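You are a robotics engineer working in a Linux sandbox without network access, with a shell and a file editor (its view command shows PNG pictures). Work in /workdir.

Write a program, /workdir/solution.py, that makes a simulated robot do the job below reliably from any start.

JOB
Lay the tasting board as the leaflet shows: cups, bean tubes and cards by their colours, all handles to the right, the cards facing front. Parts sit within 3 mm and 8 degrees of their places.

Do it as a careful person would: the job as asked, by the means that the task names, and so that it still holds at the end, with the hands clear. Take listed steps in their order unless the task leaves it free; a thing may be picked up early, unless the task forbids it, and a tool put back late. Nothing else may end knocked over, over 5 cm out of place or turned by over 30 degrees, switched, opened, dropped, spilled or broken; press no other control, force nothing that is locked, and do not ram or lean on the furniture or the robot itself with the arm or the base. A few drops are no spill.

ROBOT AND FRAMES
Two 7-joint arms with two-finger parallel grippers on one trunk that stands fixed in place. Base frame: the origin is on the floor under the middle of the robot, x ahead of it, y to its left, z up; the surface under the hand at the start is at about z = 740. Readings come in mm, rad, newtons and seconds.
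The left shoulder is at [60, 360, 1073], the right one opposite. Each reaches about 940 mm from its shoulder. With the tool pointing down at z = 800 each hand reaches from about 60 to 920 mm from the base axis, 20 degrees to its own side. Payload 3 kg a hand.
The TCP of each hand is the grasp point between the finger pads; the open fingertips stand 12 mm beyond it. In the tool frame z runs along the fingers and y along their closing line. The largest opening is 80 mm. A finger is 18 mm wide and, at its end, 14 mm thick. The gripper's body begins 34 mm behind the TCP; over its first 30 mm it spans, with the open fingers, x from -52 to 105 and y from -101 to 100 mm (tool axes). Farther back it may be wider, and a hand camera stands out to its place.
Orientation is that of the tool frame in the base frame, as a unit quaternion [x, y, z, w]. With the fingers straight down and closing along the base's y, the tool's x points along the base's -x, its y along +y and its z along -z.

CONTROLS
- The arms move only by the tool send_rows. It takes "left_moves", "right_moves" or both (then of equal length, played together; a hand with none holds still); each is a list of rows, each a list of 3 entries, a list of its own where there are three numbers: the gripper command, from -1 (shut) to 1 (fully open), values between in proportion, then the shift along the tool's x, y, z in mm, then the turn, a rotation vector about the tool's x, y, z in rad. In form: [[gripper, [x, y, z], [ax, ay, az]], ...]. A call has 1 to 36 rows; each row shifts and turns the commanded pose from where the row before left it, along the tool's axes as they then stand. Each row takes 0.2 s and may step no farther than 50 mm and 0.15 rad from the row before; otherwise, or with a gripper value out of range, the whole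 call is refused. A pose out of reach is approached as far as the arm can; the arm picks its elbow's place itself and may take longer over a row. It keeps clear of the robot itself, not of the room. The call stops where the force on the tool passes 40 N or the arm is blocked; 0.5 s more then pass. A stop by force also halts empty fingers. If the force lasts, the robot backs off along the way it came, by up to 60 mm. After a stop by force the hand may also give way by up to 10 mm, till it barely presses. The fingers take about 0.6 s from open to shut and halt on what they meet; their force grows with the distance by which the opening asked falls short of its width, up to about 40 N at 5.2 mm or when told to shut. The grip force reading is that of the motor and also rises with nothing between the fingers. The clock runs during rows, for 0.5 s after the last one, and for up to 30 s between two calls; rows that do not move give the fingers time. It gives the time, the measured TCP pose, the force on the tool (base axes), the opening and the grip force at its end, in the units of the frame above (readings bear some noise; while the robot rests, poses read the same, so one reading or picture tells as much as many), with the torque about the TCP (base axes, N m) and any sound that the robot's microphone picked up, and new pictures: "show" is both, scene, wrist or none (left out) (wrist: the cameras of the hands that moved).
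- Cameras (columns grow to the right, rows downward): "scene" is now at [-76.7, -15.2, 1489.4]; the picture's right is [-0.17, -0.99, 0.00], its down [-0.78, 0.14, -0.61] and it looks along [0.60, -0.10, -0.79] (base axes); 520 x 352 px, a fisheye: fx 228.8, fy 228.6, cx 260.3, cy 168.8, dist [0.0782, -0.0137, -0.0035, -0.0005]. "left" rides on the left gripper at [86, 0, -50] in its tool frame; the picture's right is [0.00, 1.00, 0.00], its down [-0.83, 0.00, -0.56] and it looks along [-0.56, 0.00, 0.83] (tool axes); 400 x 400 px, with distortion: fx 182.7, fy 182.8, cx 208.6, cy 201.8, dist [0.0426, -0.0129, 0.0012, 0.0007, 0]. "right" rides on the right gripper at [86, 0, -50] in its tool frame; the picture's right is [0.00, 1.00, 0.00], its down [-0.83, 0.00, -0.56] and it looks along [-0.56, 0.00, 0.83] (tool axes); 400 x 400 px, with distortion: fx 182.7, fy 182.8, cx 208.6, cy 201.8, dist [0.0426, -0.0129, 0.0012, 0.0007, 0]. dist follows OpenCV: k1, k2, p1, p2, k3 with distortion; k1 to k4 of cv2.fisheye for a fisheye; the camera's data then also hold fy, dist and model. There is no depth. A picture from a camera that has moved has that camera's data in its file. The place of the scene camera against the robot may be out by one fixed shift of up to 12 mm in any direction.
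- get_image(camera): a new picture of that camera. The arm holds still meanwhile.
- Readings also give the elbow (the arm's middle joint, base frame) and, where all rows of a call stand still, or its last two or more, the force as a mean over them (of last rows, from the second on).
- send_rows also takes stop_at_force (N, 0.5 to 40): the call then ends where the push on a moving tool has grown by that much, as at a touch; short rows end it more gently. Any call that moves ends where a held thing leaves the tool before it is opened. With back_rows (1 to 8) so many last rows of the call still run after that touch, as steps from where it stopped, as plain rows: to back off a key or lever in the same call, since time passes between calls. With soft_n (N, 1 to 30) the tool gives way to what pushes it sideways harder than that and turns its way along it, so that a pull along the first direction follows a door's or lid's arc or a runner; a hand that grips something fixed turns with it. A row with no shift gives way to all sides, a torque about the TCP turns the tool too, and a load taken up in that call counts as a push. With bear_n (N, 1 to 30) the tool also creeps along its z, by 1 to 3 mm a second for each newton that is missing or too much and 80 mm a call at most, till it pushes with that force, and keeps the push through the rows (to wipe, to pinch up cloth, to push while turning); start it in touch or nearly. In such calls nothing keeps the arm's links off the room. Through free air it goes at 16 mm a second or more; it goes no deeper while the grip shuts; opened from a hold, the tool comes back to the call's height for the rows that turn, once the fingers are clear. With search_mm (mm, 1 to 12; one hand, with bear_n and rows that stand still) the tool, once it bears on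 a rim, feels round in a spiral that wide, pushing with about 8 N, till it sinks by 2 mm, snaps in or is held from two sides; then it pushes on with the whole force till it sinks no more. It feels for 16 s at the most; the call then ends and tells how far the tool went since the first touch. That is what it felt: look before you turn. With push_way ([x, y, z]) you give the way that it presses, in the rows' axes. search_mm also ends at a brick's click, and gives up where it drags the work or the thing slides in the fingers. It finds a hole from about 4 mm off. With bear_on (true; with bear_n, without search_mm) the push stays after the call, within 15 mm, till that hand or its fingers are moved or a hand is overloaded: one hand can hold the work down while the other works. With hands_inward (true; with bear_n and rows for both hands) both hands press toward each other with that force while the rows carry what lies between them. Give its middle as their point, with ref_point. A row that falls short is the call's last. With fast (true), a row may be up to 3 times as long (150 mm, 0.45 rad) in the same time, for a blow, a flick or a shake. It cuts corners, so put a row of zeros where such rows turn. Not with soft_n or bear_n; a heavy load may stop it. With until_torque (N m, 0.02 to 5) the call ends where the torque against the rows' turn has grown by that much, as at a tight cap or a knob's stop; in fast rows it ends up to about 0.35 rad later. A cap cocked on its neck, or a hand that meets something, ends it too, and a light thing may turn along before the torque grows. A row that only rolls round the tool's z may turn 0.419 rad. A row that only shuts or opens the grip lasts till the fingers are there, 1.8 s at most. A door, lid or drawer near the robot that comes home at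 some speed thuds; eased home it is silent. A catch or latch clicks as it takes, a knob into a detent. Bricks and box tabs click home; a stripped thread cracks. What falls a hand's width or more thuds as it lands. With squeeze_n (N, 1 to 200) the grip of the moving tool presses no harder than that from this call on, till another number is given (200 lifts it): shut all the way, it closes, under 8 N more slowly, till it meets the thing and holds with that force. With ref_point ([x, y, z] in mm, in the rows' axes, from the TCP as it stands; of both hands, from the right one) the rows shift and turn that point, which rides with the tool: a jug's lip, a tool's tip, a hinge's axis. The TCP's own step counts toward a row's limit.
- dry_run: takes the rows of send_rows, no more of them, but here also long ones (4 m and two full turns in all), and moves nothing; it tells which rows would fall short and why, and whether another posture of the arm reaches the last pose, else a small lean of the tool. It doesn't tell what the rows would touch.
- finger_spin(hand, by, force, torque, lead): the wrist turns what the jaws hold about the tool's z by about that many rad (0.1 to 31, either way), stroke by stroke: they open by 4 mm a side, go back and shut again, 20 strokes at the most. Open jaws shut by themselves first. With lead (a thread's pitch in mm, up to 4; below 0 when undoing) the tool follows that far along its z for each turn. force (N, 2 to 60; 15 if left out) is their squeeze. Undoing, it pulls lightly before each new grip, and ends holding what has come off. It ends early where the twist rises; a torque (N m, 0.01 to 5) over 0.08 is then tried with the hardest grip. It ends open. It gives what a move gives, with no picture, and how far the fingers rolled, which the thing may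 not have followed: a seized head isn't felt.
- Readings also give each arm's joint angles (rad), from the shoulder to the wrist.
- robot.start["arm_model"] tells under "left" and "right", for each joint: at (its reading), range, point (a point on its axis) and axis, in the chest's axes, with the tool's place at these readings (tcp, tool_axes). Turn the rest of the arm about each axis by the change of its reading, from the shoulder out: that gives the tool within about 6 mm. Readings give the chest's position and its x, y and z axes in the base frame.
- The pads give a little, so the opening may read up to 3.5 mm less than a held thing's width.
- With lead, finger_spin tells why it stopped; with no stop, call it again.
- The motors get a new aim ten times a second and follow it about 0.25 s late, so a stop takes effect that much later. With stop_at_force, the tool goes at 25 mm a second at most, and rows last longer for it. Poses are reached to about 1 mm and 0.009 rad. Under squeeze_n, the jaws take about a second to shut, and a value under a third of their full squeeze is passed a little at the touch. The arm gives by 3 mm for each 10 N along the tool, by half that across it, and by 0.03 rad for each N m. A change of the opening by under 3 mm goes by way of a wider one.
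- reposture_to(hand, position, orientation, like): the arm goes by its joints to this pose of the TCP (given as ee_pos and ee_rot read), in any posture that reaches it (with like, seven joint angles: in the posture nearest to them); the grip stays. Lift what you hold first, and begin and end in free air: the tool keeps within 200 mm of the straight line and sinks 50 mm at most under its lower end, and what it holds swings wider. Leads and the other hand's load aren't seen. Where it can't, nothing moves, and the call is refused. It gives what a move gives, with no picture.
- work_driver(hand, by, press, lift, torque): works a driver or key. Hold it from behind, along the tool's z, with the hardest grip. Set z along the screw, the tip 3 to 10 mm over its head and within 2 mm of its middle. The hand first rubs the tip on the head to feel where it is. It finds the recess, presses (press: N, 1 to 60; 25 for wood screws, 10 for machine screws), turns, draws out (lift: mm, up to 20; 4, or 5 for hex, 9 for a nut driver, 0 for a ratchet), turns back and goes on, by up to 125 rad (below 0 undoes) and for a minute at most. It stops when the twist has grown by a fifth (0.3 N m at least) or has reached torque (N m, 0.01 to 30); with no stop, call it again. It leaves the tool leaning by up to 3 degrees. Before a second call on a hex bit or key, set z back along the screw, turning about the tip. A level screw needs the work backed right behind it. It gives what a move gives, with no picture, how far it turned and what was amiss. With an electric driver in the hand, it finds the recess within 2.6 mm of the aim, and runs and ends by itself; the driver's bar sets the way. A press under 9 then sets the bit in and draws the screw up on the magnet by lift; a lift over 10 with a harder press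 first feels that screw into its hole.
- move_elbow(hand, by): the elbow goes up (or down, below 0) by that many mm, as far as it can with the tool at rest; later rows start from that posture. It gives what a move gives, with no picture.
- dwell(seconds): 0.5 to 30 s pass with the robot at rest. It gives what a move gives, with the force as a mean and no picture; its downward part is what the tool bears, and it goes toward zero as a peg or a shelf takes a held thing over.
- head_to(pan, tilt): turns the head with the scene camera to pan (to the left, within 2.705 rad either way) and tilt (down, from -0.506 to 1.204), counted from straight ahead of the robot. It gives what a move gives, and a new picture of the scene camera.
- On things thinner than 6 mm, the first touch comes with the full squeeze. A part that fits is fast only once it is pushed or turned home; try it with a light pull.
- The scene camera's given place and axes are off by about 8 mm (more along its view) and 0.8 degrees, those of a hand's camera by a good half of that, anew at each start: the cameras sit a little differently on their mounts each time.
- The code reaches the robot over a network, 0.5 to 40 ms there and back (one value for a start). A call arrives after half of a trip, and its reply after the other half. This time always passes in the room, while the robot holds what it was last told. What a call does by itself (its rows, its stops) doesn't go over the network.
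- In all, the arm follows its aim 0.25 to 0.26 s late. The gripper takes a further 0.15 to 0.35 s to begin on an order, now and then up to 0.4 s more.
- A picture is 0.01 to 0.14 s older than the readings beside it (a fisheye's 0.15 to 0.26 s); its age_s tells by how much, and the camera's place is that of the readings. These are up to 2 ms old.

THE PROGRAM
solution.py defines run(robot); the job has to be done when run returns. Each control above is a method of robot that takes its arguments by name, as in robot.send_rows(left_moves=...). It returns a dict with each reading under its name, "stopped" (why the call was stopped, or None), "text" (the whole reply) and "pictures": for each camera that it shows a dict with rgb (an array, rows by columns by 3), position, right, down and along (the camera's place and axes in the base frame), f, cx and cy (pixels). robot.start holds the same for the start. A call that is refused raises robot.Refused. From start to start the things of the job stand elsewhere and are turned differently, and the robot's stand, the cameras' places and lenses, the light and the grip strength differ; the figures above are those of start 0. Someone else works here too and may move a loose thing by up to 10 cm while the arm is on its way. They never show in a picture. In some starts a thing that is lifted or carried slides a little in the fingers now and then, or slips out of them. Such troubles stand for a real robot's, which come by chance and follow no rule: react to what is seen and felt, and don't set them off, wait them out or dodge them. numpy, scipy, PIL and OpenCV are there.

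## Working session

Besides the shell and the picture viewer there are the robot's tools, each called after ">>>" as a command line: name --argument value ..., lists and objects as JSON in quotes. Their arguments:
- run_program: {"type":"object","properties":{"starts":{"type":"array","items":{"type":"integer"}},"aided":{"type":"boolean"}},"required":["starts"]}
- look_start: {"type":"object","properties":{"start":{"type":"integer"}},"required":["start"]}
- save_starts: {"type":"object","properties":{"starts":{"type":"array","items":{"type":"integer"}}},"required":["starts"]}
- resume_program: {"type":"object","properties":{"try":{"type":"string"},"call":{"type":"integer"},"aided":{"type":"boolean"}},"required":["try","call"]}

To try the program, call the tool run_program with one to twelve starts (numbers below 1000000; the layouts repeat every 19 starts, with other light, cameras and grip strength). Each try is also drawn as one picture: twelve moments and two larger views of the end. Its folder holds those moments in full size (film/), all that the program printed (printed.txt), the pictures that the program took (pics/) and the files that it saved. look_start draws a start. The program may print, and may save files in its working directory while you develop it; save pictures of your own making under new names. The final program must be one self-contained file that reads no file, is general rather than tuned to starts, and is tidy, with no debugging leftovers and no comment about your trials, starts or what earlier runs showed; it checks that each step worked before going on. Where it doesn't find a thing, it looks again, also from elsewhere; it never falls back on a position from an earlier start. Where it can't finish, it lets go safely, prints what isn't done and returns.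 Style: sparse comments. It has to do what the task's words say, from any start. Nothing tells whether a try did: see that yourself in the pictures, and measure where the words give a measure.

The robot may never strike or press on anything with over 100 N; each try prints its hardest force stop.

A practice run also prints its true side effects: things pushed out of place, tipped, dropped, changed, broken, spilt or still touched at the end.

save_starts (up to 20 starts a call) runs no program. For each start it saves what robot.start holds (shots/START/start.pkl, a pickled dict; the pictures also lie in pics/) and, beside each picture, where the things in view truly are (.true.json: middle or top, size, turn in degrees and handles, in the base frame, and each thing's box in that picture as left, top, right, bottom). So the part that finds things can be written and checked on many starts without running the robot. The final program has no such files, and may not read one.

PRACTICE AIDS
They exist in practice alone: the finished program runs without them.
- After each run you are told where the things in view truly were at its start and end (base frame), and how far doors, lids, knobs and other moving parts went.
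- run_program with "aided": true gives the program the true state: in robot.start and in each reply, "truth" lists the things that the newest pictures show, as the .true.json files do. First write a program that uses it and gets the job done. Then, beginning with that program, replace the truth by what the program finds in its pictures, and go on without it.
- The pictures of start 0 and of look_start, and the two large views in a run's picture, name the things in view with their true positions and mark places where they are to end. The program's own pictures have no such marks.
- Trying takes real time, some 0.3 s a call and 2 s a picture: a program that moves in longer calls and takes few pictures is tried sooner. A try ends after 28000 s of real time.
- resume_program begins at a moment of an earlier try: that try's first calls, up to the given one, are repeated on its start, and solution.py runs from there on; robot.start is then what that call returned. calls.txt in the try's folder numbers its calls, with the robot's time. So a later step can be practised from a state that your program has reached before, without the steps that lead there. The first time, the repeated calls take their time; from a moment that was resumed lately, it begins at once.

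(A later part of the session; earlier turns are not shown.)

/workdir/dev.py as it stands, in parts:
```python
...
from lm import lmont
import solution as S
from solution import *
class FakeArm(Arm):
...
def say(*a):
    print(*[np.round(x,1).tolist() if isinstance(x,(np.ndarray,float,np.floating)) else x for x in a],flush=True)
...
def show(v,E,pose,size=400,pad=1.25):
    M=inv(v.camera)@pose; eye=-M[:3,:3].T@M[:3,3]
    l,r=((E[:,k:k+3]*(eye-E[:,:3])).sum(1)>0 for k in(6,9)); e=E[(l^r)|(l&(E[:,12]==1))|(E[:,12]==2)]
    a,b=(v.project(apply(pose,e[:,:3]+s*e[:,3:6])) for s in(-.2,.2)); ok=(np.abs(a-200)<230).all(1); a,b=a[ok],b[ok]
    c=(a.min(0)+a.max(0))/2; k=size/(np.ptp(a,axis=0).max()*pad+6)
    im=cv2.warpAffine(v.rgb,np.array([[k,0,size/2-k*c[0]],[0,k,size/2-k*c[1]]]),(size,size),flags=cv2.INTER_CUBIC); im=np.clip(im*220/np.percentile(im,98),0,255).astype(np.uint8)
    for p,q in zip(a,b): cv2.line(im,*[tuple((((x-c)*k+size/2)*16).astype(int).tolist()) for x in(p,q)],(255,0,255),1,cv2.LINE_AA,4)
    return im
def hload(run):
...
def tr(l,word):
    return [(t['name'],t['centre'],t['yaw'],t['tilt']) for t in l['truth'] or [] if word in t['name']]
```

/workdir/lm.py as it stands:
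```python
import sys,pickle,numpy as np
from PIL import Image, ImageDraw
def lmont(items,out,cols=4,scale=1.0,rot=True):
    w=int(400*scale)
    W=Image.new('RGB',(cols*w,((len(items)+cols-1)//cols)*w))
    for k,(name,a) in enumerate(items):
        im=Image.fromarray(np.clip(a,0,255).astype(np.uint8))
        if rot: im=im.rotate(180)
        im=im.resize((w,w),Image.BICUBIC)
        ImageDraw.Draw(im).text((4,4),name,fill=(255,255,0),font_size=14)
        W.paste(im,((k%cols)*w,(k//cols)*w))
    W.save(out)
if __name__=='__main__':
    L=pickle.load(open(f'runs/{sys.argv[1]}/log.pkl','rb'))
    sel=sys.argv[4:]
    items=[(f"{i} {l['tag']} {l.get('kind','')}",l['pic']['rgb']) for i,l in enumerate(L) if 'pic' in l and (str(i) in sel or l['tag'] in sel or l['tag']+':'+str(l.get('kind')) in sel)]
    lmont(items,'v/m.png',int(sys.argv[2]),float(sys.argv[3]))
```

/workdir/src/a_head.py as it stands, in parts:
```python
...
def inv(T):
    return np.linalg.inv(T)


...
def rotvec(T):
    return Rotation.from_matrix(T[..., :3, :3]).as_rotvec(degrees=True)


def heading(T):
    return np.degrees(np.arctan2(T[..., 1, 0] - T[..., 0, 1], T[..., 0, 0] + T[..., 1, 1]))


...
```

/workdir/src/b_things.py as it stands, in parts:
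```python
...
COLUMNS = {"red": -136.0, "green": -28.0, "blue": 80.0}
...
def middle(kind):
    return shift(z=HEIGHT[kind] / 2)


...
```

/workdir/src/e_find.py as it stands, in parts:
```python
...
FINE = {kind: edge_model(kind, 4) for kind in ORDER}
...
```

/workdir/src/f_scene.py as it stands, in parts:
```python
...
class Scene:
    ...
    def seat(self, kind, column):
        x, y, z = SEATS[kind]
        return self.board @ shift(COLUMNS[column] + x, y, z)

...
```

```bash
cd /workdir && rm -rf runs/017_*/pics; grep -v "board fit" runs/017_start0/trace.txt | cut -c1-170 | sed -n 1,215p
```

```text
board [592.0, -51.4, 763.6] -89.1
  search red card [(122, 590, -315, 748, 0)] 6 s
  search green card [(111, 710, -315, 748, 0)] 5 s
  search blue card [(105, 470, -315, 748, 0)] 3 s
  search red tube [(93, 700, -394, 748, 0)] 2 s
  search green tube [(103, 490, -394, 748, 0)] 2 s
  search blue tube [(107, 595, -394, 748, 0)] 2 s
  search red cup [(100, 676, 349, 748, 0)] 12 s
  search green cup [(104, 474, 380, 748, 0)] 12 s
  search blue cup [(94, 566, 376, 748, 0)] 12 s
  search dish [(81, 814, 344, 740, 0)] 1 s
  search glass [(100, 622, 220, 748, 0), (90, 436, 153, 740, 0), (78, 698, 260, 748, 0)] 52 s
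  measure 38 glass 69 [697.6, 259.9, 747.6] d [0.1, 0.0]
  search spoon [(105, 595, -453, 756, 0), (101, 477, -453, 756, 0), (92, 713, -454, 756, 0)] 7 s
== plan red card right contact [0.0, 0.0, 56.0] tilt 0.0 0.0 cost 2.5 seat shun 0 took 3.8 real 251
   sight 39 red card m 138 d [0.1, 0.0]
   down 0.1 [0.2, -0.5, 0.5] 
   sight 40 red card m 148 d [0.2, 0.2]
   load 41 m [138, 138, 138, 138, 138, 138] d [0.0, 0.0, 0.0] 0.0 w 59.1
   down 2.7 [-0.4, -0.7, 4.2] 
   sight 42 red card m 104 d [0.6, 0.1]
== plan green card right contact [0.0, 0.0, 56.0] tilt 0.0 0.0 cost 1.8 seat shun 0 took 0.2 real 283
   sight 43 green card m 129 d [0.3, 0.2]
   down 0.6 [-0.4, 0.4, 0.1] 
   sight 44 green card m 145 d [0.5, 0.2]
   load 45 m [132, 133, 133, 133, 133, 133] d [0.0, 0.0, 0.0] 0.0 w 59.1
   down 2.7 [0.7, 1.1, 0.1] stopped in row 12 (right hand)
   sight 46 green card m 97 d [3.6, 0.1]
  measure 51 red card 79 [672.2, 87.0, 749.6] d [0.6, 0.1]
  measure 51 green card 63 [669.5, -22.2, 749.6] d [0.6, 0.0]
== plan green card right contact [0.0, 0.0, 56.0] tilt 0.0 0.0 cost 0.0 seat shun 0 took 0.3 real 320
   sight 52 green card m 96 d [0.4, 0.3]
   down -0.5 [0.0, 0.6, -1.2] 
   sight 53 green card m 107 d [0.4, 0.5]
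   load 54 m [107, 134, 133, 134, 134, 134] d [-4.5, 0.8, -1.0] 5.7 w 59.6
   down 3.5 [0.1, -0.2, 0.5] stopped in row 12 (right hand)
   sight 55 green card m 124 d [0.5, 0.2]
== plan blue card right contact [0.0, 0.0, 56.0] tilt 15.0 15.0 cost 1.4 seat shun 0 took 0.2 real 343
   sight 56 blue card m 140 d [0.1, 0.0]
   off right [2.1, -1.3, 0.1] [0.1, 0.4, 0.3]
   down -0.5 [0.5, -0.4, 0.8] 
   sight 57 blue card m 148 d [0.2, 0.1]
   load 58 m [121, 125, 125, 113, 125, 125] d [0.0, 0.0, 0.0] 0.0 w 59.1
   down 3.1 [0.5, -0.3, -0.3] stopped in row 11 (right hand)
   sight 59 blue card m 120 d [0.8, 0.5]
== plan red tube right contact [0.0, 0.0, 64.0] tilt 0.0 0.0 cost 1.7 seat shun 0 took 0.3 real 366
   sight 60 red tube m 68 d [0.2, 0.0]
   down -0.2 [-0.4, -1.3, -0.9] 
   sight 61 red tube m 80 d [0.0, 0.0]
   load 62 m [44, 53, 46, 53, 54, 50] d [0.0, 0.0, 0.0] 0.0 w 21.3
   down 3.0 [-0.3, 0.8, 0.2] stopped in row 13 (right hand)
   sight 63 red tube m 63 d [1.5, 0.0]
== plan green tube right contact [0.0, 0.0, 64.0] tilt 0.0 0.0 cost 1.2 seat shun 0 took 0.3 real 396
   elbow right [307.3, -252.1, 1260.8] [0.1, 0.8, -0.0]
   sight 64 green tube m 87 d [0.3, 0.0]
   down -0.3 [0.2, 0.7, 0.3] 
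   sight 65 green tube m 82 d [0.1, 0.0]
   load 66 m [51, 52, 51, 51, 45, 51] d [0.0, 0.0, 0.0] 0.0 w 21.0
   down 3.0 [-0.5, 0.2, -0.4] stopped in row 14 (right hand)
   sight 67 green tube m 81 d [1.1, 0.0]
== plan blue tube right contact [0.0, 0.0, 64.0] tilt 0.0 0.0 cost 0.8 seat shun 0 took 0.3 real 420
   sight 68 blue tube m 94 d [0.1, 0.0]
   down 0.0 [0.0, -0.2, 0.4] 
   sight 69 blue tube m 88 d [0.3, 0.0]
   load 70 m [58, 60, 60, 59, 51, 60] d [0.0, 0.0, 0.0] 0.0 w 20.9
   down 2.9 [0.2, 1.1, 1.0] stopped in row 13 (right hand)
   sight 71 blue tube m 75 d [0.9, 0.0]
== plan glass left contact [0.0, 0.0, 56.0] tilt 0.0 0.0 cost 0.4 seat shun 0 took 0.2 real 440
   sight 72 glass m 81 d [0.4, 0.0]
   down 0.1 [-0.3, -0.4, -0.3] 
   sight 73 glass m 76 d [0.4, 0.0]
   load 74 m [126, 126, 80, 63, 126, 126] d [0.0, 0.0, 0.0] 0.0 w 44.6
   down 3.2 [0.5, 1.2, 0.4] stopped in row 10 (left hand):
   sight 75 glass m 105 d [0.2, 0.0]
== plan glass left contact [0.0, 0.0, 56.0] tilt 0.0 0.0 cost 0.9 seat shun 0 took 0.3 real 463
   sight 76 glass m 111 d [0.4, 0.0]
   down 0.4 [-0.2, 0.6, 0.4] 
   sight 77 glass m 89 d [0.2, 0.0]
   load 78 m [125, 127, 127, 47, 97, 114] d [0.0, 0.0, 0.0] 0.0 w 44.7
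   down 3.0 [0.2, 1.2, 0.5] stopped in row 9 (left hand): 
   sight 79 glass m 106 d [0.8, 0.0]
== plan glass left contact [0.0, 0.0, 56.0] tilt 0.0 0.0 cost 1.6 seat shun 0 took 0.3 real 484
   sight 80 glass m 79 d [0.4, 0.0]
   down 0.3 [0.4, 0.4, -0.6] 
   sight 81 glass m 130 d [0.3, 0.0]
   load 82 m [125, 128, 128, 59, 128, 128] d [0.0, 0.0, 0.0] 0.0 w 45.4
   down 3.2 [0.1, -0.6, -0.8] stopped in row 10 (left hand):
   sight 83 glass m 96 d [1.2, 0.0]
== plan dish left contact [0.0, 0.0, 29.0] tilt 0.0 0.0 cost 3.0 seat shun 0 took 0.2 real 510
   sight 84 dish m 42 d [3.5, 0.0]
!! the dish is not where it should be
  measure 89 red cup 134 [675.9, 348.8, 747.6] d [0.2, 0.2]
  measure 89 dish 83 [813.0, 343.7, 739.6] d [0.9, 0.0]
== plan dish left contact [0.0, 0.0, 29.0] tilt 0.0 0.0 cost 2.9 seat shun 0 took 0.5 real 520
   sight 90 dish m 47 d [3.4, 0.0]
   down 0.3 [0.6, 0.5, 0.4] 
   sight 91 dish m 155 d [4.3, 0.0]
!! the dish is not where it should be
  measure 96 red cup 134 [675.7, 348.9, 747.6] d [0.2, 0.0]
  measure 96 dish 84 [812.7, 343.7, 739.6] d [3.1, 0.0]
== plan dish left contact [0.0, 0.0, 29.0] tilt 0.0 0.0 cost 2.9 seat shun 0 took 0.5 real 535
   sight 97 dish m 54 d [3.4, 0.0]
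   down -0.1 [0.4, -0.5, -0.7] 
   sight 98 dish m 136 d [4.0, 0.0]
!! the dish is not where it should be
  measure 103 red cup 135 [676.0, 348.8, 747.6] d [0.3, 0.0]
  measure 103 dish 90 [813.1, 343.5, 739.6] d [3.8, 0.0]
== plan dish left contact [0.0, 0.0, 29.0] tilt 0.0 0.0 cost 2.9 seat shun 0 took 0.5 real 550
   sight 104 dish m 76 d [4.2, 0.0]
!! the dish is not where it should be
  measure 109 red cup 134 [675.8, 348.8, 747.6] d [0.3, 0.0]
  measure 109 dish 81 [813.1, 343.3, 739.6] d [0.2, 0.0]
== plan dish left contact [0.0, 0.0, 29.0] tilt 0.0 0.0 cost 2.9 seat shun 0 took 0.5 real 559
   sight 110 dish m 48 d [3.4, 0.0]
   down 0.0 [-0.8, 0.4, 0.0] 
   sight 111 dish m 154 d [3.5, 0.0]
!! the dish is not where it should be
  measure 116 red cup 134 [675.8, 348.8, 747.6] d [0.1, 0.2]
  measure 116 dish 87 [813.0, 343.6, 739.6] d [3.1, 0.0]
== plan dish left contact [0.0, 0.0, 29.0] tilt 0.0 0.0 cost 2.9 seat shun 0 took 0.5 real 575
   sight 117 dish m 48 d [3.5, 0.0]
   down -0.6 [0.4, 0.4, 0.1] 
   sight 118 dish m 160 d [4.1, 0.0]
!! the dish is not where it should be
  measure 123 red cup 133 [675.8, 348.9, 747.6] d [0.1, 0.0]
  measure 123 dish 88 [813.0, 343.5, 739.6] d [3.4, 0.0]
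== plan dish left contact [0.0, 0.0, 29.0] tilt 0.0 0.0 cost 2.9 seat shun 0 took 0.6 real 591
   sight 124 dish m 47 d [2.9, 0.0]
   down -0.8 [1.2, -1.1, -0.6] 
   sight 125 dish m 168 d [3.6, 0.0]
!! the dish is not where it should be
  measure 130 red cup 133 [675.8, 348.8, 747.6] d [0.0, 0.3]
  measure 130 dish 83 [812.8, 343.6, 739.6] d [2.8, 0.0]
== plan dish left contact [0.0, 0.0, 29.0] tilt 0.0 0.0 cost 2.9 seat shun 0 took 0.5 real 608
   sight 131 dish m 54 d [3.2, 0.0]
   down 1.1 [-0.5, 1.0, 0.0] 
   sight 132 dish m 137 d [3.8, 0.0]
!! the dish is not where it should be
  measure 137 red cup 134 [675.8, 348.9, 747.6] d [0.1, 0.4]
  measure 137 dish 86 [813.0, 343.6, 739.6] d [3.3, 0.0]
== plan dish left contact [0.0, 0.0, 29.0] tilt 0.0 0.0 cost 2.9 seat shun 0 took 0.5 real 627
   off left [-0.9, 0.4, 2.4] [0.1, -0.3, -0.1]
   sight 138 dish m 38 d [3.8, 0.0]
   down -0.5 [0.1, 0.1, -0.7] 
   sight 139 dish m 149 d [4.4, 0.0]
!! the dish is not where it should be
  measure 144 red cup 133 [675.9, 348.9, 747.6] d [0.1, 0.6]
  measure 144 dish 87 [813.1, 343.5, 739.6] d [4.0, 0.0]
== plan dish left contact [0.0, 0.0, 29.0] tilt 0.0 0.0 cost 2.9 seat shun 0 took 0.5 real 642
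   sight 145 dish m 46 d [3.4, 0.0]
   down 1.0 [0.1, -0.4, 0.1] 
   sight 146 dish m 165 d [3.9, 0.0]
!! the dish is not where it should be
  measure 151 red cup 132 [675.8, 348.8, 747.6] d [0.2, 0.9]
  measure 151 dish 88 [813.1, 343.5, 739.6] d [3.4, 0.0]
== plan red cup left contact [0.0, 0.0, 41.0] tilt 15.0 15.0 cost 1.9 seat shun 0 took 0.6 real 657
   sight 152 red cup m 88 d [0.7, 0.2]
   down -0.4 [0.3, -0.1, -0.2] 
   sight 153 red cup m 33 d [1.6, 0.4]
!! the red cup is not where it should be
  measure 158 red cup 119 [676.0, 348.7, 747.6] d [0.6, 0.1]
  measure 158 blue cup 109 [565.6, 375.8, 747.6] d [0.3, 0.2]
  measure 158 dish 98 [813.4, 343.6, 739.6] d [0.3, 0.0]
== plan red cup left contact [0.0, 0.0, 41.0] tilt 15.0 15.0 cost 1.9 seat shun 0 took 0.9 real 680
   sight 159 red cup m 89 d [0.8, 0.2]
   down -0.5 [0.6, 0.1, -0.2] 
   sight 160 red cup m 30 d [1.4, 0.1]
!! the red cup is not where it should be
  measure 165 red cup 118 [676.2, 349.0, 747.6] d [0.5, 0.4]
  measure 165 blue cup 110 [565.6, 375.9, 747.6] d [0.1, 0.0]
  measure 165 dish 101 [813.5, 343.9, 739.6] d [0.3, 0.0]
== plan red cup left contact [0.0, 0.0, 41.0] tilt 15.0 15.0 cost 1.9 seat shun 0 took 1.0 real 704
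   sight 166 red cup m 91 d [0.6, 0.2]
   down -0.2 [-0.4, -0.6, 0.5] 
   sight 167 red cup m 53 d [2.8, 0.2]
   load 168 m [62, 67, 67, 52, 68, 67] d [0.0, 0.0, 0.0] 0.0 w 54.5
   down 3.2 [0.5, 0.4, -0.7] stopped in row 10 (left hand):
   sight 169 red cup m 73 d [0.4, 0.4]
== plan green cup left contact [0.0, 0.0, 46.0] tilt 0.0 0.0 cost 2.6 seat shun 0 took 0.4 real 730
   elbow left [237.7, 329.5, 1344.8] [-0.1, -0.8, 0.1]
   sight 170 green cup m 100 d [0.4, 0.1]
   down 1.2 [0.0, 0.1, 0.1] 
   sight 171 green cup m 59 d [0.4, 1.2]
   load 172 m [70, 71, 71, 71, 71, 70] d [0.0, 0.0, 0.0] 0.0 w 54.8
   down 3.0 [0.1, 1.3, 0.6] stopped in row 9 (left hand): 
   sight 173 green cup m 107 d [0.6, 1.2]
== plan blue cup left contact [0.0, 0.0, 41.0] tilt 0.0 0.0 cost 3.0 seat shun 0 took 0.4 real 757
   sight 174 blue cup m 96 d [0.9, 0.0]
   down 0.2 [-0.2, -0.1, 0.5] 
   sight 175 blue cup m 67 d [0.6, 1.0]
   load 176 m [79, 80, 80, 78, 80, 80] d [0.0, 0.0, 0.0] 0.0 w 54.7
   down 3.1 [0.5, -0.6, -0.7] stopped in row 9 (left hand): 
   sight 177 blue cup m 107 d [0.7, 0.5]
!! no way was found to move the spoon
!! no way was found to move the spoon
!! no way was found to move the spoon
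   off right [-3.4, 0.5, -0.8] [-0.1, -0.1, 0.3]
   off right [-2.3, 0.9, -0.7] [-0.1, -0.1, 0.1]
   off right [-2.4, 2.0, -1.6] [-0.1, -0.1, 0.3]
  measure 183 red card 77 [672.4, 86.7, 749.6] d [0.4, 0.2]
  measure 183 green card 72 [673.6, -21.9, 749.6] d [0.7, 0.4]
  measure 183 blue card 71 [674.7, -129.3, 749.6] d [0.2, 0.4]
  measure 183 red tube 76 [621.3, 56.4, 745.6] d [0.4, 0.0]
  measure 183 green tube 88 [622.2, -50.3, 745.6] d [0.4, 0.0]
  measure 183 blue tube 84 [624.6, -159.2, 745.6] d [0.3, 0.0]
  measure 183 red cup 59 [552.3, 90.2, 753.6] d [0.4, 0.3]
  measure 183 green cup 93 [553.7, -17.9, 753.6] d [0.4, 0.4]
  measure 183 blue cup 93 [554.8, -126.1, 753.6] d [0.8, 0.8]
  measure 183 glass 101 [623.4, -109.6, 753.6] d [0.3, 0.0]
  measure 183 glass 97 [621.4, -0.0, 753.6] d [0.6, 0.0]
  measure 183 glass 99 [620.3, 106.3, 753.6] d [0.9, 0.0]
!! no way was found to move the dish
== plan spoon right contact [37.0, 0.0, 2.2] tilt 0.0 6.0 cost 16.8 seat shun 32 took 0.5 real 855
   sight 184 spoon m 64 d [0.2, 0.6]
   down 2.4 [0.2, 0.0, -0.4] stopped in row 7 (right hand):
```

```bash
cd /workdir && grep -v "board fit" runs/017_start0/trace.txt | cut -c1-150 | sed -n 216,250p; for s in 3 6 15; do echo ==== $s; grep -E "^(==|!!|  search)" runs/017_start$s/trace.txt | cut -c1-140 | uniq | awk '{k=$1$2$3$4$5$6; c[k]++; if(c[k]<3) print}'; done
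```

```text
   sight 185 spoon m 86 d [2.2, 0.3]
   load 186 m [38, 53, 57, 63, 48, 61] d [-1.7, 0.8, 1.0] 0.0 w 6.4
   down 2.0 [-0.1, 1.6, 2.5] 
   sight 187 spoon m 142 d [1.4, 1.1]
== plan spoon right contact [32.0, 0.0, 2.2] tilt 0.0 6.0 cost 28.1 seat shun 32 took 0.4 real 887
   sight 188 spoon m 70 d [0.2, 0.5]
   down 2.6 [-0.4, 1.2, 0.4] stopped in row 7 (right hand):
   sight 189 spoon m 115 d [0.9, 0.5]
   load 190 m [52, 49, 59, 24, 59, 79] d [11.7, 0.1, -2.7] 7.1 w 6.6
   down 3.8 [-0.3, -0.5, 0.3] stopped in row 4 (right hand):
   sight 191 spoon m 7 d [3.1, 0.1]
!! the spoon is not where it should be
Traceback (most recent call last):
  File "solution.py", line 1510, in lay
    self.carry(part, plan, needed)
    ~~~~~~~~~~^^^^^^^^^^^^^^^^^^^^
  File "solution.py", line 1450, in carry
    part.pose = self.sight(arm, part, part.pose, 5, FAINT_MATCH)
                ~~~~~~~~~~^^^^^^^^^^^^^^^^^^^^^^^^^^^^^^^^^^^^^^
  File "solution.py", line 1350, in sight
    raise Trouble(f"the {part} is not where it should be")
<run_path>.Trouble: the spoon is not where it should be

During handling of the above exception, another exception occurred:

Traceback (most recent call last):
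  File "solution.py", line 1619, in run
    try: _run(robot)
         ~~~~^^^^^^^
  File "solution.py", line 1563, in run
    job.work()
    ~~~~~~~~^^
  File "solution.py", line 1545, in work
    self.lay(kind, column)
    ~~~~~~~~^^^^^^^^^^^^^^
==== 3
  search red card [(133, 575, -170, 748, 0)] 8 s
  search green card [(128, 695, -163, 748, 0)] 5 s
  search blue card [(111, 455, -177, 748, 0)] 3 s
  search red tube [(94, 690, -243, 748, 0)] 2 s
  search green tube [(107, 480, -255, 748, 0)] 2 s
  search blue tube [(116, 585, -249, 748, 0)] 2 s
  search red cup [(99, 659, 502, 748, 0)] 12 s
  search green cup [(104, 474, 498, 748, 0)] 13 s
  search blue cup [(101, 566, 500, 748, 0)] 12 s
  search dish [(111, 813, 448, 740, 0)] 2 s
  search glass [(109, 429, 254, 740, 0), (89, 438, 384, 748, 0), (83, 695, 377, 748, 0)] 6 s
  search spoon [(102, 706, -301, 756, 0), (82, 588, -308, 756, 0), (81, 471, -315, 756, 0)] 17 s
== plan red card left contact [0.0, 0.0, 56.0] tilt 0.0 0.0 cost 2.8 seat shun 0 took 14.0 real 202
== plan green card left contact [0.0, 0.0, 56.0] tilt 15.0 15.0 cost 5.5 seat shun 2 took 2.6 real 274
== plan blue card left contact [0.0, 0.0, 56.0] tilt 15.0 15.0 cost 2.1 seat shun 4 took 1.8 real 301
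!! no way was found to move the red tube
!! no way was found to move the green tube
== plan glass left contact [0.0, 0.0, 56.0] tilt 0.0 0.0 cost 0.4 seat shun 28 took 0.4 real 359
== plan glass left contact [0.0, 0.0, 56.0] tilt 0.0 0.0 cost 0.7 seat shun 28 took 0.4 real 380
!! the glass is not where it should be
!! the glass is not where it should be
== plan dish left contact [0.0, 0.0, 29.0] tilt 0.0 0.0 cost 2.2 seat shun 28 took 0.4 real 492
== plan red cup left contact [0.0, 0.0, 46.0] tilt 0.0 0.0 cost 1.4 seat shun 28 took 0.3 real 525
== plan green cup left contact [0.0, 0.0, 41.0] tilt 15.0 15.0 cost 1.8 seat shun 28 took 0.3 real 548
!! the green cup is not where it should be
== plan green cup left contact [0.0, 0.0, 41.0] tilt 15.0 15.0 cost 1.8 seat shun 28 took 0.9 real 565
!! the green cup is not where it should be
==== 6
  search red card [(129, 634, -317, 747, 0)] 8 s
  search green card [(126, 754, -319, 747, 0)] 5 s
  search blue card [(102, 513, -314, 749, 1)] 4 s
  search red tube [(93, 743, -398, 747, 0)] 2 s
  search green tube [(105, 533, -394, 747, 0)] 1 s
  search blue tube [(106, 638, -396, 747, 0)] 2 s
  search red cup [(100, 693, 366, 747, 0)] 10 s
  search green cup [(85, 499, 355, 747, 0)] 12 s
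  search blue cup [(90, 600, 365, 747, 0)] 11 s
  search dish [(98, 856, 218, 739, 0)] 2 s
  search glass [(103, 490, 51, 739, 0), (92, 486, 173, 759, 87), (74, 673, 256, 747, 0)] 37 s
  search spoon [(138, 755, -457, 755, 0), (116, 636, -455, 755, 0), (110, 518, -453, 755, 0)] 6 s
== plan red card right contact [0.0, 0.0, 56.0] tilt 15.0 15.0 cost 3.2 seat shun 0 took 3.3 real 235
== plan green card right contact [0.0, 0.0, 56.0] tilt 0.0 0.0 cost 2.0 seat shun 0 took 0.2 real 264
== plan green card right contact [0.0, 0.0, 56.0] tilt 0.0 0.0 cost 0.2 seat shun 0 took 0.4 real 313
== plan blue card right contact [0.0, 0.0, 56.0] tilt 13.7 15.0 cost 1.6 seat shun 0 took 0.2 real 340
== plan red tube right contact [0.0, 0.0, 64.0] tilt 0.0 0.0 cost 1.8 seat shun 0 took 0.2 real 366
== plan green tube right contact [0.0, 0.0, 64.0] tilt 0.0 0.0 cost 1.3 seat shun 0 took 0.3 real 393
== plan blue tube right contact [0.0, 0.0, 64.0] tilt 0.0 0.0 cost 0.9 seat shun 0 took 0.3 real 416
== plan glass left contact [0.0, 0.0, 56.0] tilt 0.0 0.0 cost 0.5 seat shun 0 took 0.3 real 440
== plan glass left contact [0.0, 0.0, 56.0] tilt 0.0 0.0 cost 0.7 seat shun 0 took 1.0 real 476
== plan dish left contact [0.0, 0.0, 29.0] tilt 15.0 15.0 cost 3.2 seat shun 0 took 0.3 real 522
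!! the dish is not where it should be
== plan dish left contact [0.0, 0.0, 29.0] tilt 15.0 15.0 cost 3.2 seat shun 0 took 0.5 real 538
!! the dish is not where it should be
== plan red cup left contact [0.0, 0.0, 41.0] tilt 15.0 15.0 cost 1.5 seat shun 0 took 0.4 real 680
!! the red cup is not where it should be
== plan red cup left contact [0.0, 0.0, 41.0] tilt 15.0 15.0 cost 1.5 seat shun 0 took 0.8 real 703
!! the red cup is not where it should be
!! the red cup does not go down
== plan green cup left contact [0.0, 0.0, 46.0] tilt 0.0 0.0 cost 2.4 seat shun 1 took 0.4 real 940
== plan blue cup left contact [0.0, 0.0, 46.0] tilt 15.0 15.0 cost 3.0 seat shun 1 took 0.5 real 967
!! no way was found to move the spoon
==== 15
  search red card [(122, 609, -363, 748, 0)] 2 s
  search green card [(130, 729, -362, 748, 0)] 3 s
  search blue card [(104, 489, -363, 748, 0)] 1 s
  search red tube [(95, 719, -441, 748, 0)] 1 s
  search green tube [(106, 509, -442, 748, 0)] 1 s
  search blue tube [(108, 614, -441, 748, 0)] 1 s
  search red cup [(98, 663, 317, 748, 0)] 13 s
  search green cup [(102, 479, 325, 748, 0)] 14 s
  search blue cup [(97, 571, 321, 748, 0)] 12 s
  search dish [(86, 420, 59, 740, 0)] 1 s
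  search glass [(81, 556, 212, 748, 0), (68, 637, 208, 748, 0), (68, 435, 179, 748, 0)] 59 s
  search spoon [(119, 733, -501, 756, 0), (88, 497, -501, 756, 0), (87, 614, -501, 756, 0)] 6 s
== plan red card right contact [0.0, 0.0, 56.0] tilt 0.0 0.0 cost 1.7 seat shun 0 took 3.6 real 253
== plan green card right contact [0.0, 0.0, 56.0] tilt 0.0 0.0 cost 2.1 seat shun 0 took 0.2 real 284
== plan green card right contact [0.0, 0.0, 56.0] tilt 5.4 0.0 cost 0.0 seat shun 0 took 0.3 real 343
== plan blue card right contact [0.0, 0.0, 56.0] tilt 15.0 15.0 cost 2.0 seat shun 0 took 0.1 real 366
== plan red tube right contact [0.0, 0.0, 64.0] tilt 0.0 0.0 cost 0.9 seat shun 0 took 0.2 real 462
== plan green tube right contact [0.0, 0.0, 64.0] tilt 0.0 0.0 cost 1.2 seat shun 0 took 0.4 real 487
== plan blue tube right contact [0.0, 0.0, 64.0] tilt 0.0 0.0 cost 1.6 seat shun 0 took 0.3 real 511
== plan glass right contact [0.0, 0.0, 56.0] tilt 15.0 15.0 cost 2.7 seat shun 0 took 0.3 real 533
== plan glass right contact [0.0, 0.0, 56.0] tilt 0.0 0.0 cost 1.9 seat shun 3 took 3.0 real 566
!! the glass is not where it should be
== plan glass left contact [0.0, 0.0, 56.0] tilt 0.0 0.0 cost 2.0 seat shun 4 took 2.4 real 582
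== plan glass left contact [0.0, 0.0, 56.0] tilt 0.0 0.0 cost 1.0 seat shun 4 took 0.3 real 609
== plan dish left contact [0.0, 0.0, 29.0] tilt 0.0 0.0 cost 0.7 seat shun 4 took 0.2 real 636
== plan red cup left contact [0.0, 0.0, 41.0] tilt 0.0 0.0 cost 1.5 HALT shun 4 took 0.8 real 663
== plan red cup right contact [0.0, 0.0, 46.0] tilt 15.0 15.0 cost 2.3 seat shun 4 took 1.2 real 707
== plan green cup left contact [0.0, 0.0, 46.0] tilt 15.0 15.0 cost 5.1 seat shun 9 took 7.7 real 744
== plan blue cup left contact [0.0, 0.0, 41.0] tilt 0.0 0.0 cost 2.5 seat shun 9 took 0.4 real 785
== plan spoon right contact [37.0, 0.0, 2.2] tilt 0.0 0.0 cost 4.3 seat shun 9 took 0.3 real 820
== plan spoon right contact [37.0, 0.0, 2.2] tilt 0.0 6.0 cost 2.8 seat shun 9 took 0.3 real 855
== plan spoon right contact [32.0, 0.0, 2.2] tilt 0.0 6.0 cost 3.5 seat shun 9 took 0.2 real 884
!! no way was found to move the spoon
!! the right hand holds nothing
!! The board is laid.
```

```bash
cd /workdir && ls runs/017_start3; grep -n dry_run runs/017_start3/calls.txt | head -12 | cut -c1-400; sed -n 1,6p runs/017_start3/calls.txt | cut -c1-300
```

```text
calls.txt
film
film.png
log.pkl
printed.txt
solution.py
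trace.txt
68:68 133.7 s dry_run
123:123 200.3 s dry_run
124:124 200.3 s dry_run
125:125 200.3 s dry_run
126:126 200.3 s dry_run
127:127 200.3 s dry_run
146:146 228.2 s dry_run
147:147 228.2 s dry_run
148:148 228.3 s dry_run
149:149 228.3 s dry_run
150:150 228.3 s dry_run
179:179 264.9 s dry_run
1 4.1 s send_rows
2 6.9 s send_rows
3 10.2 s send_rows
4 10.3 s get_image
5 13.7 s send_rows
6 13.7 s get_image
```

```bash
cd /workdir && export OMP_NUM_THREADS=1; cat > t_q.py <<'E'
from dev import *
L,arms,sc=hload('017_start0')
for i in (45,46,47,51,52,53,54,55): say(i,L[i]['tag'],tr(L[i],'green origin'))
for i in (189,190,191): say(i,L[i]['tag'],tr(L[i],'spoon'),L[i]['tool'][:3,3])
for i in (84,90,91): say(i,L[i]['tag'],tr(L[i],'pot'),[p[2][:3,3] for p in L[i]['parts'] if p[0]=='dish'])
items=[]
def pose(l,kind,col=None): return [p[2] for p in l['parts'] if p[0]==kind and p[1]==col][0]
for i,k,c in((46,'card','green'),(84,'dish',None),(90,'dish',None),(91,'dish',None),(152,'cup','red'),(153,'cup','red')):
    items.append((str(i),show(L[i]['view'],FINE[k],pose(L[i],k,c),pad=1.5)))
l=L[190]; items.append(('190',show(l['view'],FINE['spoon'],l['tool']@l['held'],pad=1.5)))
l=L[186]; items.append(('186',show(l['view'],FINE['spoon'],l['tool']@l['held'],pad=1.5)))
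lmont(items,'v/m.png',4,1.0)
E
python t_q.py
```

```text
Traceback (most recent call last):
  File "/workdir/t_q.py", line 3, in <module>
    for i in (45,46,47,51,52,53,54,55): say(i,L[i]['tag'],tr(L[i],'green origin'))
                                        ~~~^^^^^^^^^^^^^^^^^^^^^^^^^^^^^^^^^^^^^^^
  File "/workdir/dev.py", line 38, in say
    print(*[np.round(x,1).tolist() if isinstance(x,(np.ndarray,float,np.floating)) else x for x in a],flush=True)
    ~~~~~^^^^^^^^^^^^^^^^^^^^^^^^^^^^^^^^^^^^^^^^^^^^^^^^^^^^^^^^^^^^^^^^^^^^^^^^^^^^^^^^^^^^^^^^^^^^^^^^^^^^^^^^
TypeError: print() got an unexpected keyword argument 'flush'
```

```bash
cd /workdir && export OMP_NUM_THREADS=1; cat > mk.sh <<'E'
#!/bin/bash
# mk.sh [extra files]: builds solution.py (and clean.py for the offline tools)
cd /workdir && cat src/*.py > clean.py && cat src/*.py "$@" > solution.py && python -c "import solution" && wc -l solution.py
E
sed -i 's/^import solution as S/import clean as S/; s/^from solution import \*/from clean import */' dev.py; ./mk.sh exp/hooks.py; python t_q.py
```

```text
1622 solution.py
45 put [('green origin card', [673.0, -22.0, 807.0], -89.0, 0)]
46 carry [('green origin card', [671.0, -23.0, 781.0], -89.0, 4)]
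47 look_round [('green origin card', [671.0, -23.0, 781.0], -89.0, 4)]
51 look_round [('green origin card', [671.0, -23.0, 781.0], -89.0, 4)]
52 take [('green origin card', [671.0, -23.0, 781.0], -89.0, 4)]
53 take [('green origin card', [671.0, -23.0, 781.0], -89.0, 4)]
54 put [('green origin card', [673.0, -22.0, 807.0], -89.0, 5)]
55 carry [('green origin card', [673.0, -22.0, 781.0], -89.0, 0)]
189 take [('tasting spoon', [596.0, -454.0, 759.0], 0.0, 0), ('tasting spoon', [714.0, -454.0, 759.0], 0.0, 0)] [627.8, -452.9, 768.5]
190 put [('tasting spoon', [504.0, 80.0, 765.0], -88.0, 2), ('tasting spoon', [502.0, -26.0, 782.0], -88.0, 6)] [501.4, -57.8, 791.2]
191 carry [('tasting spoon', [504.0, 80.0, 765.0], -88.0, 2), ('tasting spoon', [504.0, -14.0, 765.0], -89.0, 2)] [502.9, -44.9, 849.5]
84 take [('sugar cube pot', [813.0, 343.0, 761.0], 62.0, 0)] [array([813.93801089, 343.64324079, 739.57241003])]
90 take [('sugar cube pot', [813.0, 343.0, 761.0], 62.0, 0)] [array([813.00193215, 343.67563975, 739.57241003])]
91 take [('sugar cube pot', [813.0, 343.0, 761.0], 62.0, 0)] [array([809.86791988, 342.43765277, 739.57241003])]
```

View /workdir/v/m.png

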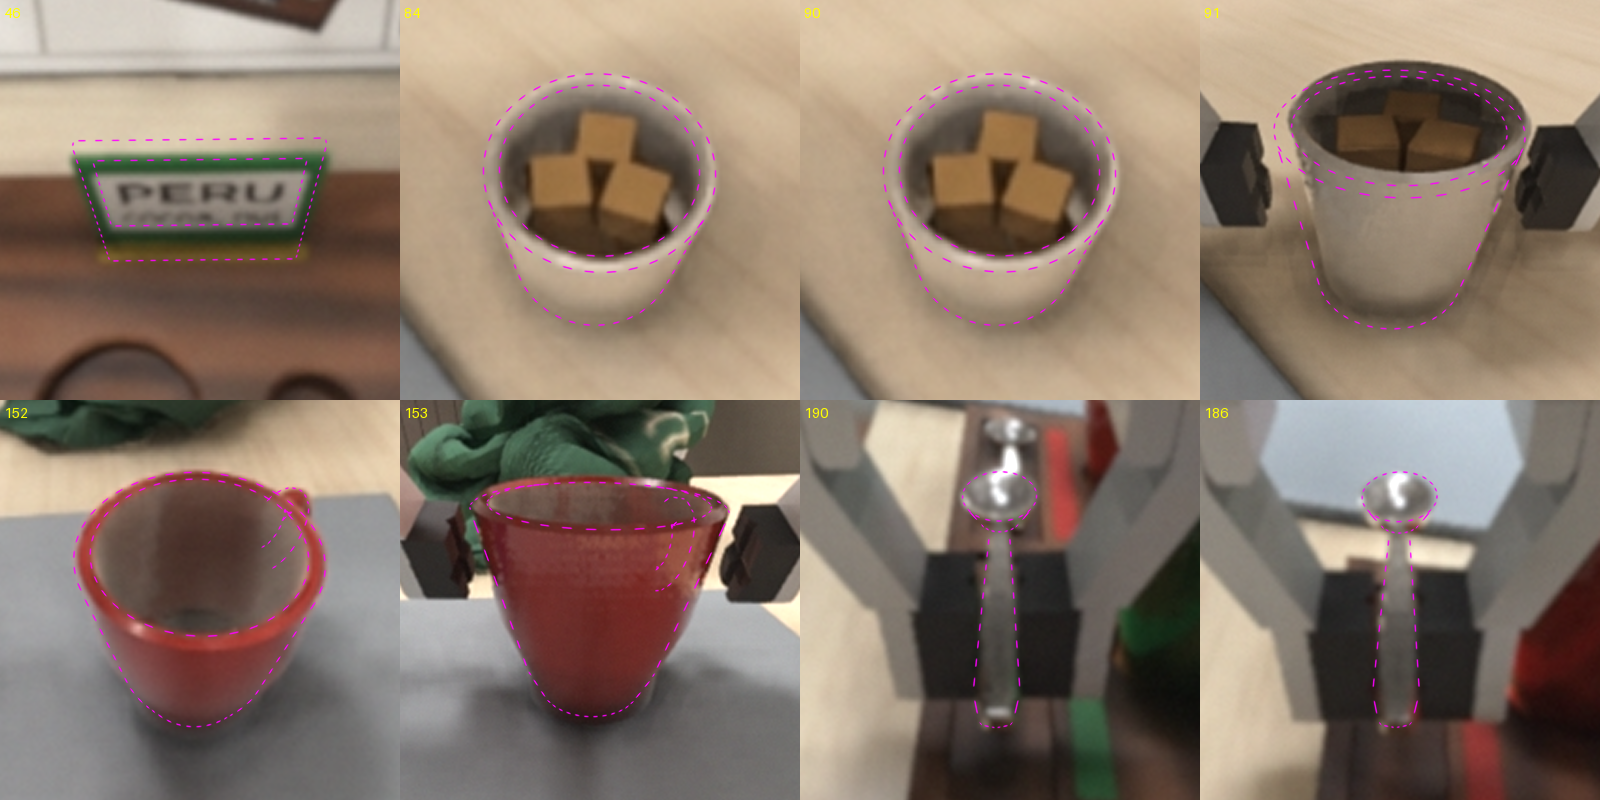

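```bash
cd /workdir && grep -v "board fit" runs/017_start3/trace.txt | grep -v measure | cut -c1-130 | awk '/plan glass/{c++} c>=2' | head -16;  grep -v "board fit" runs/017_start6/trace.txt | grep -v measure | cut -c1-130 | awk '/plan red cup/{c++} c>=4' | head -42; grep -v "board fit" runs/017_start15/trace.txt | cut -c1-130 | awk '/plan green card/{c++} c>=1' | head -50 | grep -v down;  grep -v "board fit" runs/017_start15/trace.txt | cut -c1-130 | awk '/plan spoon/{c++} c>=1' | grep -vE "card|tube|cup|glass|dish"
```

```text
== plan glass left contact [0.0, 0.0, 56.0] tilt 0.0 0.0 cost 0.7 seat shun 28 took 0.4 real 380
   sight 54 glass m 126 d [0.3, 0.0]
   down -0.2 [0.2, 0.3, 0.4] 
   sight 55 glass m 91 d [0.8, 0.0]
   load 56 m [135, 136, 128, 58, 126, 133] d [0.0, 0.0, 0.0] 0.0 w 45.6
   down 3.0 [-1.1, -0.2, -0.1] stopped in row 10 (left hand):
   sight 57 glass m 55 d [2.0, 0.0]
== plan glass left contact [0.0, 0.0, 56.0] tilt 0.0 0.0 cost 1.3 seat shun 28 took 0.4 real 406
   sight 58 glass m 40 d [2.3, 0.0]
!! the glass is not where it should be
   off left [-2.4, -1.0, -1.0] [-0.0, -0.2, 0.4]
== plan glass left contact [0.0, 0.0, 56.0] tilt 0.0 0.0 cost 1.3 seat shun 28 took 1.0 real 417
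   sight 64 glass m 35 d [0.9, 0.0]
!! the glass is not where it should be
   off left [-0.9, 1.6, -1.7] [0.0, -0.2, -0.0]
== plan glass left contact [0.0, 0.0, 56.0] tilt 0.0 0.0 cost 1.3 seat shun 28 took 0.8 real 429
== plan red cup left contact [0.0, 0.0, 41.0] tilt 15.0 15.0 cost 1.5 seat shun 0 took 0.8 real 744
   sight 182 red cup m 103 d [0.2, 0.4]
   down 0.5 [0.0, 0.6, 0.1] 
   sight 183 red cup m 26 d [4.6, 0.4]
!! the red cup is not where it should be
== plan red cup left contact [0.0, 0.0, 41.0] tilt 15.0 15.0 cost 1.5 seat shun 0 took 0.9 real 767
   sight 189 red cup m 104 d [0.3, 0.5]
   down 0.4 [0.1, 0.0, -0.2] 
   sight 190 red cup m 41 d [1.7, 1.1]
   load 191 m [58, 58, 60, 45, 63, 58] d [0.0, 0.0, 0.0] 0.0 w 55.0
   down 11.5 [0.0, 0.8, -0.8] stopped in row 6 (left hand): 
   load 192 m [58, 73, 73, 47, 59, 74] d [4.3, -0.5, -4.1] 0.6 w 55.0
   down 16.1 [-0.2, 0.4, 0.0] stopped in row 4 (left hand): 
   down 15.9 [-0.3, 1.0, 0.2] stopped in row 4 (left hand): 
   down 16.1 [0.2, 0.0, 0.9] stopped in row 4 (left hand): 
   load 193 m [70, 69, 69, 48, 68, 70] d [0.0, 0.0, 0.0] 0.0 w 54.9
   down 15.8 [0.0, 0.2, 0.6] stopped in row 3 (left hand): 
   load 194 m [67, 66, 67, 46, 66, 67] d [0.0, 0.0, 0.0] 0.0 w 54.9
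   down 15.9 [-1.4, 0.2, 1.1] stopped in row 3 (left hand): 
   down 15.7 [0.4, 0.8, 1.0] stopped in row 4 (left hand): 
   down 16.0 [-0.4, 0.4, 0.1] stopped in row 3 (left hand): 
   load 195 m [63, 63, 63, 44, 63, 63] d [0.0, 0.0, 0.0] 0.0 w 54.9
   down 15.8 [-0.5, 0.1, 1.2] stopped in row 3 (left hand): 
   load 196 m [70, 70, 67, 46, 67, 69] d [0.0, 0.0, 0.0] 0.0 w 54.9
   down 16.0 [-0.5, 0.4, -0.4] stopped in row 4 (left hand): 
   down 15.7 [-0.3, -0.3, -0.4] stopped in row 5 (left hand): 
   down 15.8 [-0.3, -0.6, 0.2] stopped in row 3 (left hand): 
   load 197 m [65, 66, 66, 47, 66, 66] d [0.0, 0.0, 0.0] 0.0 w 54.9
   down 15.7 [0.4, -0.1, 0.3] stopped in row 4 (left hand): 
   load 198 m [67, 67, 65, 44, 66, 67] d [0.0, 0.0, 0.0] 0.0 w 54.9
   down 16.1 [-0.7, -0.6, 0.3] stopped in row 3 (left hand): 
   load 199 m [59, 65, 69, 52, 65, 69] d [0.0, 0.0, 0.0] 0.0 w 54.6
   down 5.6 [-0.7, 0.4, -0.2] stopped in row 3 (left hand): 
!! the red cup does not go down
== plan red cup left contact [0.0, 0.0, 46.0] tilt 0.0 0.0 cost 2.0 seat shun 1 took 0.9 real 914
   sight 205 red cup m 95 d [0.3, 0.2]
   down 0.2 [-0.3, 0.7, -0.5] 
   sight 206 red cup m 65 d [0.4, 0.2]
   load 207 m [63, 66, 66, 49, 66, 66] d [0.0, 0.0, 0.0] 0.0 w 55.0
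   down 3.0 [0.7, 0.1, -0.3] stopped in row 10 (left hand):
   sight 208 red cup m 69 d [0.2, 0.2]
== plan green cup left contact [0.0, 0.0, 46.0] tilt 0.0 0.0 cost 2.4 seat shun 1 took 0.4 real 940
== plan green card right contact [0.0, 0.0, 56.0] tilt 0.0 0.0 cost 2.1 seat shun 0 took 0.2 real 284
   elbow right [221.0, -390.6, 1355.3] [-0.4, -0.8, 0.1]
   sight 48 green card m 138 d [0.2, 0.2]
   sight 49 green card m 156 d [0.6, 0.4]
   load 50 m [135, 137, 137, 137, 137, 137] d [0.0, 0.0, 0.0] 0.0 w 59.6
   load 51 m [135, 137, 137, 133, 137, 137] d [0.0, 0.0, 0.0] 0.0 w 59.6
   sight 52 green card m 74 d [4.5, 0.0]
   elbow right [238.7, -353.7, 1348.9] [0.5, 0.5, -0.6]
  measure 57 red card 67 [565.3, -238.0, 749.5] d [0.6, 0.9]
  measure 57 green card 128 [547.0, -131.2, 750.1] d [1.7, 5.4]
== plan green card right contact [0.0, 0.0, 56.0] tilt 5.4 0.0 cost 0.0 seat shun 0 took 0.3 real 343
   sight 58 green card m 140 d [0.4, 0.3]
   sight 59 green card m 158 d [0.3, 0.2]
   load 60 m [153, 153, 153, 153, 153, 153] d [0.0, 0.0, 0.0] 0.0 w 59.2
   sight 61 green card m 135 d [0.2, 0.4]
== plan blue card right contact [0.0, 0.0, 56.0] tilt 15.0 15.0 cost 2.0 seat shun 0 took 0.1 real 366
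   sight 62 blue card m 149 d [0.8, 0.4]
   sight 63 blue card m 151 d [0.2, 0.2]
   load 64 m [147, 152, 152, 136, 151, 152] d [0.0, 0.0, 0.0] 0.0 w 59.0
   load 65 m [149, 152, 152, 152, 152, 152] d [0.0, 0.0, 0.0] 0.0 w 59.1
   load 66 m [145, 151, 151, 152, 150, 151] d [0.0, 0.0, 0.0] 0.0 w 59.1
   load 67 m [145, 150, 150, 138, 150, 150] d [0.0, 0.0, 0.0] 0.0 w 59.1
   load 68 m [146, 151, 151, 152, 151, 151] d [0.0, 0.0, 0.0] 0.0 w 59.1
   load 69 m [147, 151, 150, 120, 150, 150] d [0.0, 0.0, 0.0] 0.0 w 59.1
   sight 70 blue card m 124 d [1.0, 0.1]
== plan red tube right contact [0.0, 0.0, 64.0] tilt 0.0 0.0 cost 0.9 seat shun 0 took 0.2 real 462
   elbow right [264.7, -280.7, 1314.0] [-1.6, 0.5, 0.9]
   sight 71 red tube m 72 d [0.0, 0.0]
   sight 72 red tube m 76 d [0.7, 0.0]
== plan spoon right contact [37.0, 0.0, 2.2] tilt 0.0 0.0 cost 4.3 seat shun 9 took 0.3 real 820
   elbow left [300.3, 243.0, 1263.2] [0.4, -0.6, -0.0]
   elbow right [-94.5, -366.5, 1364.5] [-1.0, 0.2, -0.9]
   sight 132 spoon m 106 d [0.7, 0.0]
   down 2.7 [0.3, 0.0, 1.1] stopped in row 7 (right hand):
   sight 133 spoon m 142 d [0.2, 0.4]
   load 134 m [138, 141, 141, 125, 44, 140] d [0.0, 0.0, 0.0] 0.0 w 6.4
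   off right [-2.4, -0.0, -1.1] [-0.2, -0.3, 0.4]
   down 2.7 [0.3, -0.3, 0.9] stopped in row 4 (right hand):
   sight 135 spoon m 115 d [1.3, 0.4]
== plan spoon right contact [37.0, 0.0, 2.2] tilt 0.0 6.0 cost 2.8 seat shun 9 took 0.3 real 855
   sight 136 spoon m 116 d [0.7, 0.4]
   down 2.5 [0.3, 0.0, -1.2] stopped in row 7 (right hand):
   sight 137 spoon m 138 d [0.3, 0.4]
   load 138 m [150, 150, 139, 101, 150, 148] d [0.0, 0.0, 0.0] 0.0 w 6.6
   down 3.1 [-0.5, -1.3, 0.4] stopped in row 4 (right hand):
   sight 139 spoon m 130 d [1.2, 0.5]
== plan spoon right contact [32.0, 0.0, 2.2] tilt 0.0 6.0 cost 3.5 seat shun 9 took 0.2 real 884
   sight 140 spoon m 88 d [0.4, 0.1]
   off right [2.7, -0.2, 3.0] [-0.0, 0.5, -0.0]
   down 2.6 [1.0, 0.1, -0.7] stopped in row 8 (right hand):
   sight 141 spoon m 146 d [0.1, 0.7]
   load 142 m [130, 132, 132, 77, 130, 132] d [0.0, 0.0, 0.0] 0.0 w 6.5
   off right [-2.4, 1.2, -1.0] [-0.3, -0.2, 0.0]
   down 3.0 [0.6, -0.7, 0.4] stopped in row 4 (right hand):
   sight 143 spoon m 117 d [2.3, 0.3]
   off right [-2.0, 0.2, 1.6] [-0.1, -0.0, 0.3]
  measure 149 spoon 148 [713.7, -105.0, 761.0] d [0.8, 0.0]
  measure 149 spoon 136 [697.5, 0.3, 763.5] d [2.6, 0.3]
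  measure 149 spoon 164 [732.1, -212.3, 761.0] d [1.3, 0.4]
!! no way was found to move the spoon
== plan spoon right contact [37.0, 0.0, 2.2] tilt 0.0 6.0 cost 4.7 seat shun 10 took 2.9 real 934
   sight 150 spoon m 149 d [0.3, 0.0]
   down 2.7 [-0.7, -0.8, 1.9] 
   sight 151 spoon m 116 d [1.0, 0.1]
!! the right hand holds nothing
   off right [-1.7, -2.7, -1.0] [0.1, 0.0, 0.7]
  measure 156 spoon 207 [713.8, -105.0, 761.0] d [0.0, 0.1]
  measure 156 spoon 172 [696.2, 4.7, 761.0] d [6.4, 2.2]
   off right [3.6, -0.4, -1.4] [0.2, 0.0, 0.5]
  measure 162 spoon 155 [713.9, -105.1, 761.0] d [0.1, 0.0]
  measure 162 spoon 118 [696.0, 5.0, 761.0] d [0.4, 0.2]
  measure 162 spoon 164 [732.2, -212.3, 761.0] d [0.2, 0.0]
   off right [2.7, -1.7, -0.4] [-0.1, 0.2, 0.3]
!! The board is laid.
real 982
```

```bash
cd /workdir && export OMP_NUM_THREADS=1; cut -c1-130 runs/017_start15/trace.txt | awk '/plan green card/{c++} c>=1' | head -52 | grep -E "down|board|off|plan"; cat > t_q.py <<'E'
from dev import *
L,arms,sc=hload('017_start15')
say(sc.board[:3,3],heading(sc.board),[sc.seat('card',c)[:3,3].round(1).tolist() for c in COLUMNS])
for i in (45,50,51,52,60,61,64,65,66,67,68,69,70):
    l=L[i]; T=l['tool']@l['held'] if l['load'] else None
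    say(i,l['tag'],tr(l,'origin')[-2:] if 0 else [t for t in tr(l,'origin') if t[1][1]>-300][-1],*(((T@middle('card'))[:3,3],heading(T),rotvec(inv(sc.board)@T)) if l['load'] else ()),l['board'][:2,3])
E
python t_q.py
```

```text
== plan green card right contact [0.0, 0.0, 56.0] tilt 0.0 0.0 cost 2.1 seat shun 0 took 0.2 real 284
   down -0.7 [0.1, 0.5, 0.1] 
   board fit 1 75 [-0.3, -0.0]
   down 15.2 [-0.7, 1.0, -0.1] stopped in row 6 (right hand):
   down 15.0 [-1.2, -0.4, 0.5] stopped in row 6 (right hand):
   down 17.0 [0.0, -0.3, 1.3] stopped in row 5 (right hand):
   down 2.7 [-0.8, 0.5, -0.3] stopped in row 12 (right hand)
== plan green card right contact [0.0, 0.0, 56.0] tilt 5.4 0.0 cost 0.0 seat shun 0 took 0.3 real 343
   down -0.4 [0.0, -0.6, 0.0] 
   board fit 1 60 [0.0, 0.1]
   down 3.8 [1.2, 0.4, 0.5] stopped in row 11 (right hand)
== plan blue card right contact [0.0, 0.0, 56.0] tilt 15.0 15.0 cost 2.0 seat shun 0 took 0.1 real 366
   down -0.9 [-0.1, -0.3, -0.3] 
   board fit 1 69 [-0.6, -0.1]
   down 17.6 [0.1, -0.4, 1.7] stopped in row 5 (right hand):
   down 17.1 [0.1, -1.4, 0.5] stopped in row 4 (right hand):
   down 17.0 [-0.1, -0.1, -0.3] stopped in row 4 (right hand):
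   down 15.1 [-1.7, -0.6, 1.8] stopped in row 6 (right hand):
   down 17.1 [-0.1, -0.5, 0.8] stopped in row 5 (right hand):
   down 16.7 [0.5, 1.4, 0.6] stopped in row 5 (right hand):
   down 17.2 [0.6, -0.5, -1.0] stopped in row 5 (right hand):
   down 16.7 [0.3, 0.3, 0.5] stopped in row 5 (right hand):
   down 17.2 [-0.1, -0.7, -0.6] stopped in row 4 (right hand):
   down 17.1 [-0.2, 0.4, -0.4] stopped in row 4 (right hand):
   down 17.0 [0.0, -0.5, 0.8] stopped in row 5 (right hand):
   down 3.2 [0.3, 0.5, 0.4] stopped in row 12 (right hand)
== plan red tube right contact [0.0, 0.0, 64.0] tilt 0.0 0.0 cost 0.9 seat shun 0 took 0.2 real 462
   down -1.3 [0.2, 0.1, 1.0] 
[623.5, -89.9, 763.5] 99.1 [[563.9, -237.1, 749.5], [546.9, -130.5, 749.5], [529.9, -23.8, 749.5]]Traceback (most recent call last):
  File "/workdir/t_q.py", line 6, in <module>
    say(i,l['tag'],tr(l,'origin')[-2:] if 0 else [t for t in tr(l,'origin') if t[1][1]>-300][-1],*(((T@middle('card'))[:3,3],heading(T),rotvec(inv(sc.board)@T)) if l['load'] else ()),l['board'][:2,3])
                                                 ~~~~~~~~~~~~~~~~~~~~~~~~~~~~~~~~~~~~~~~~~~~^^^^
IndexError: list index out of range
```

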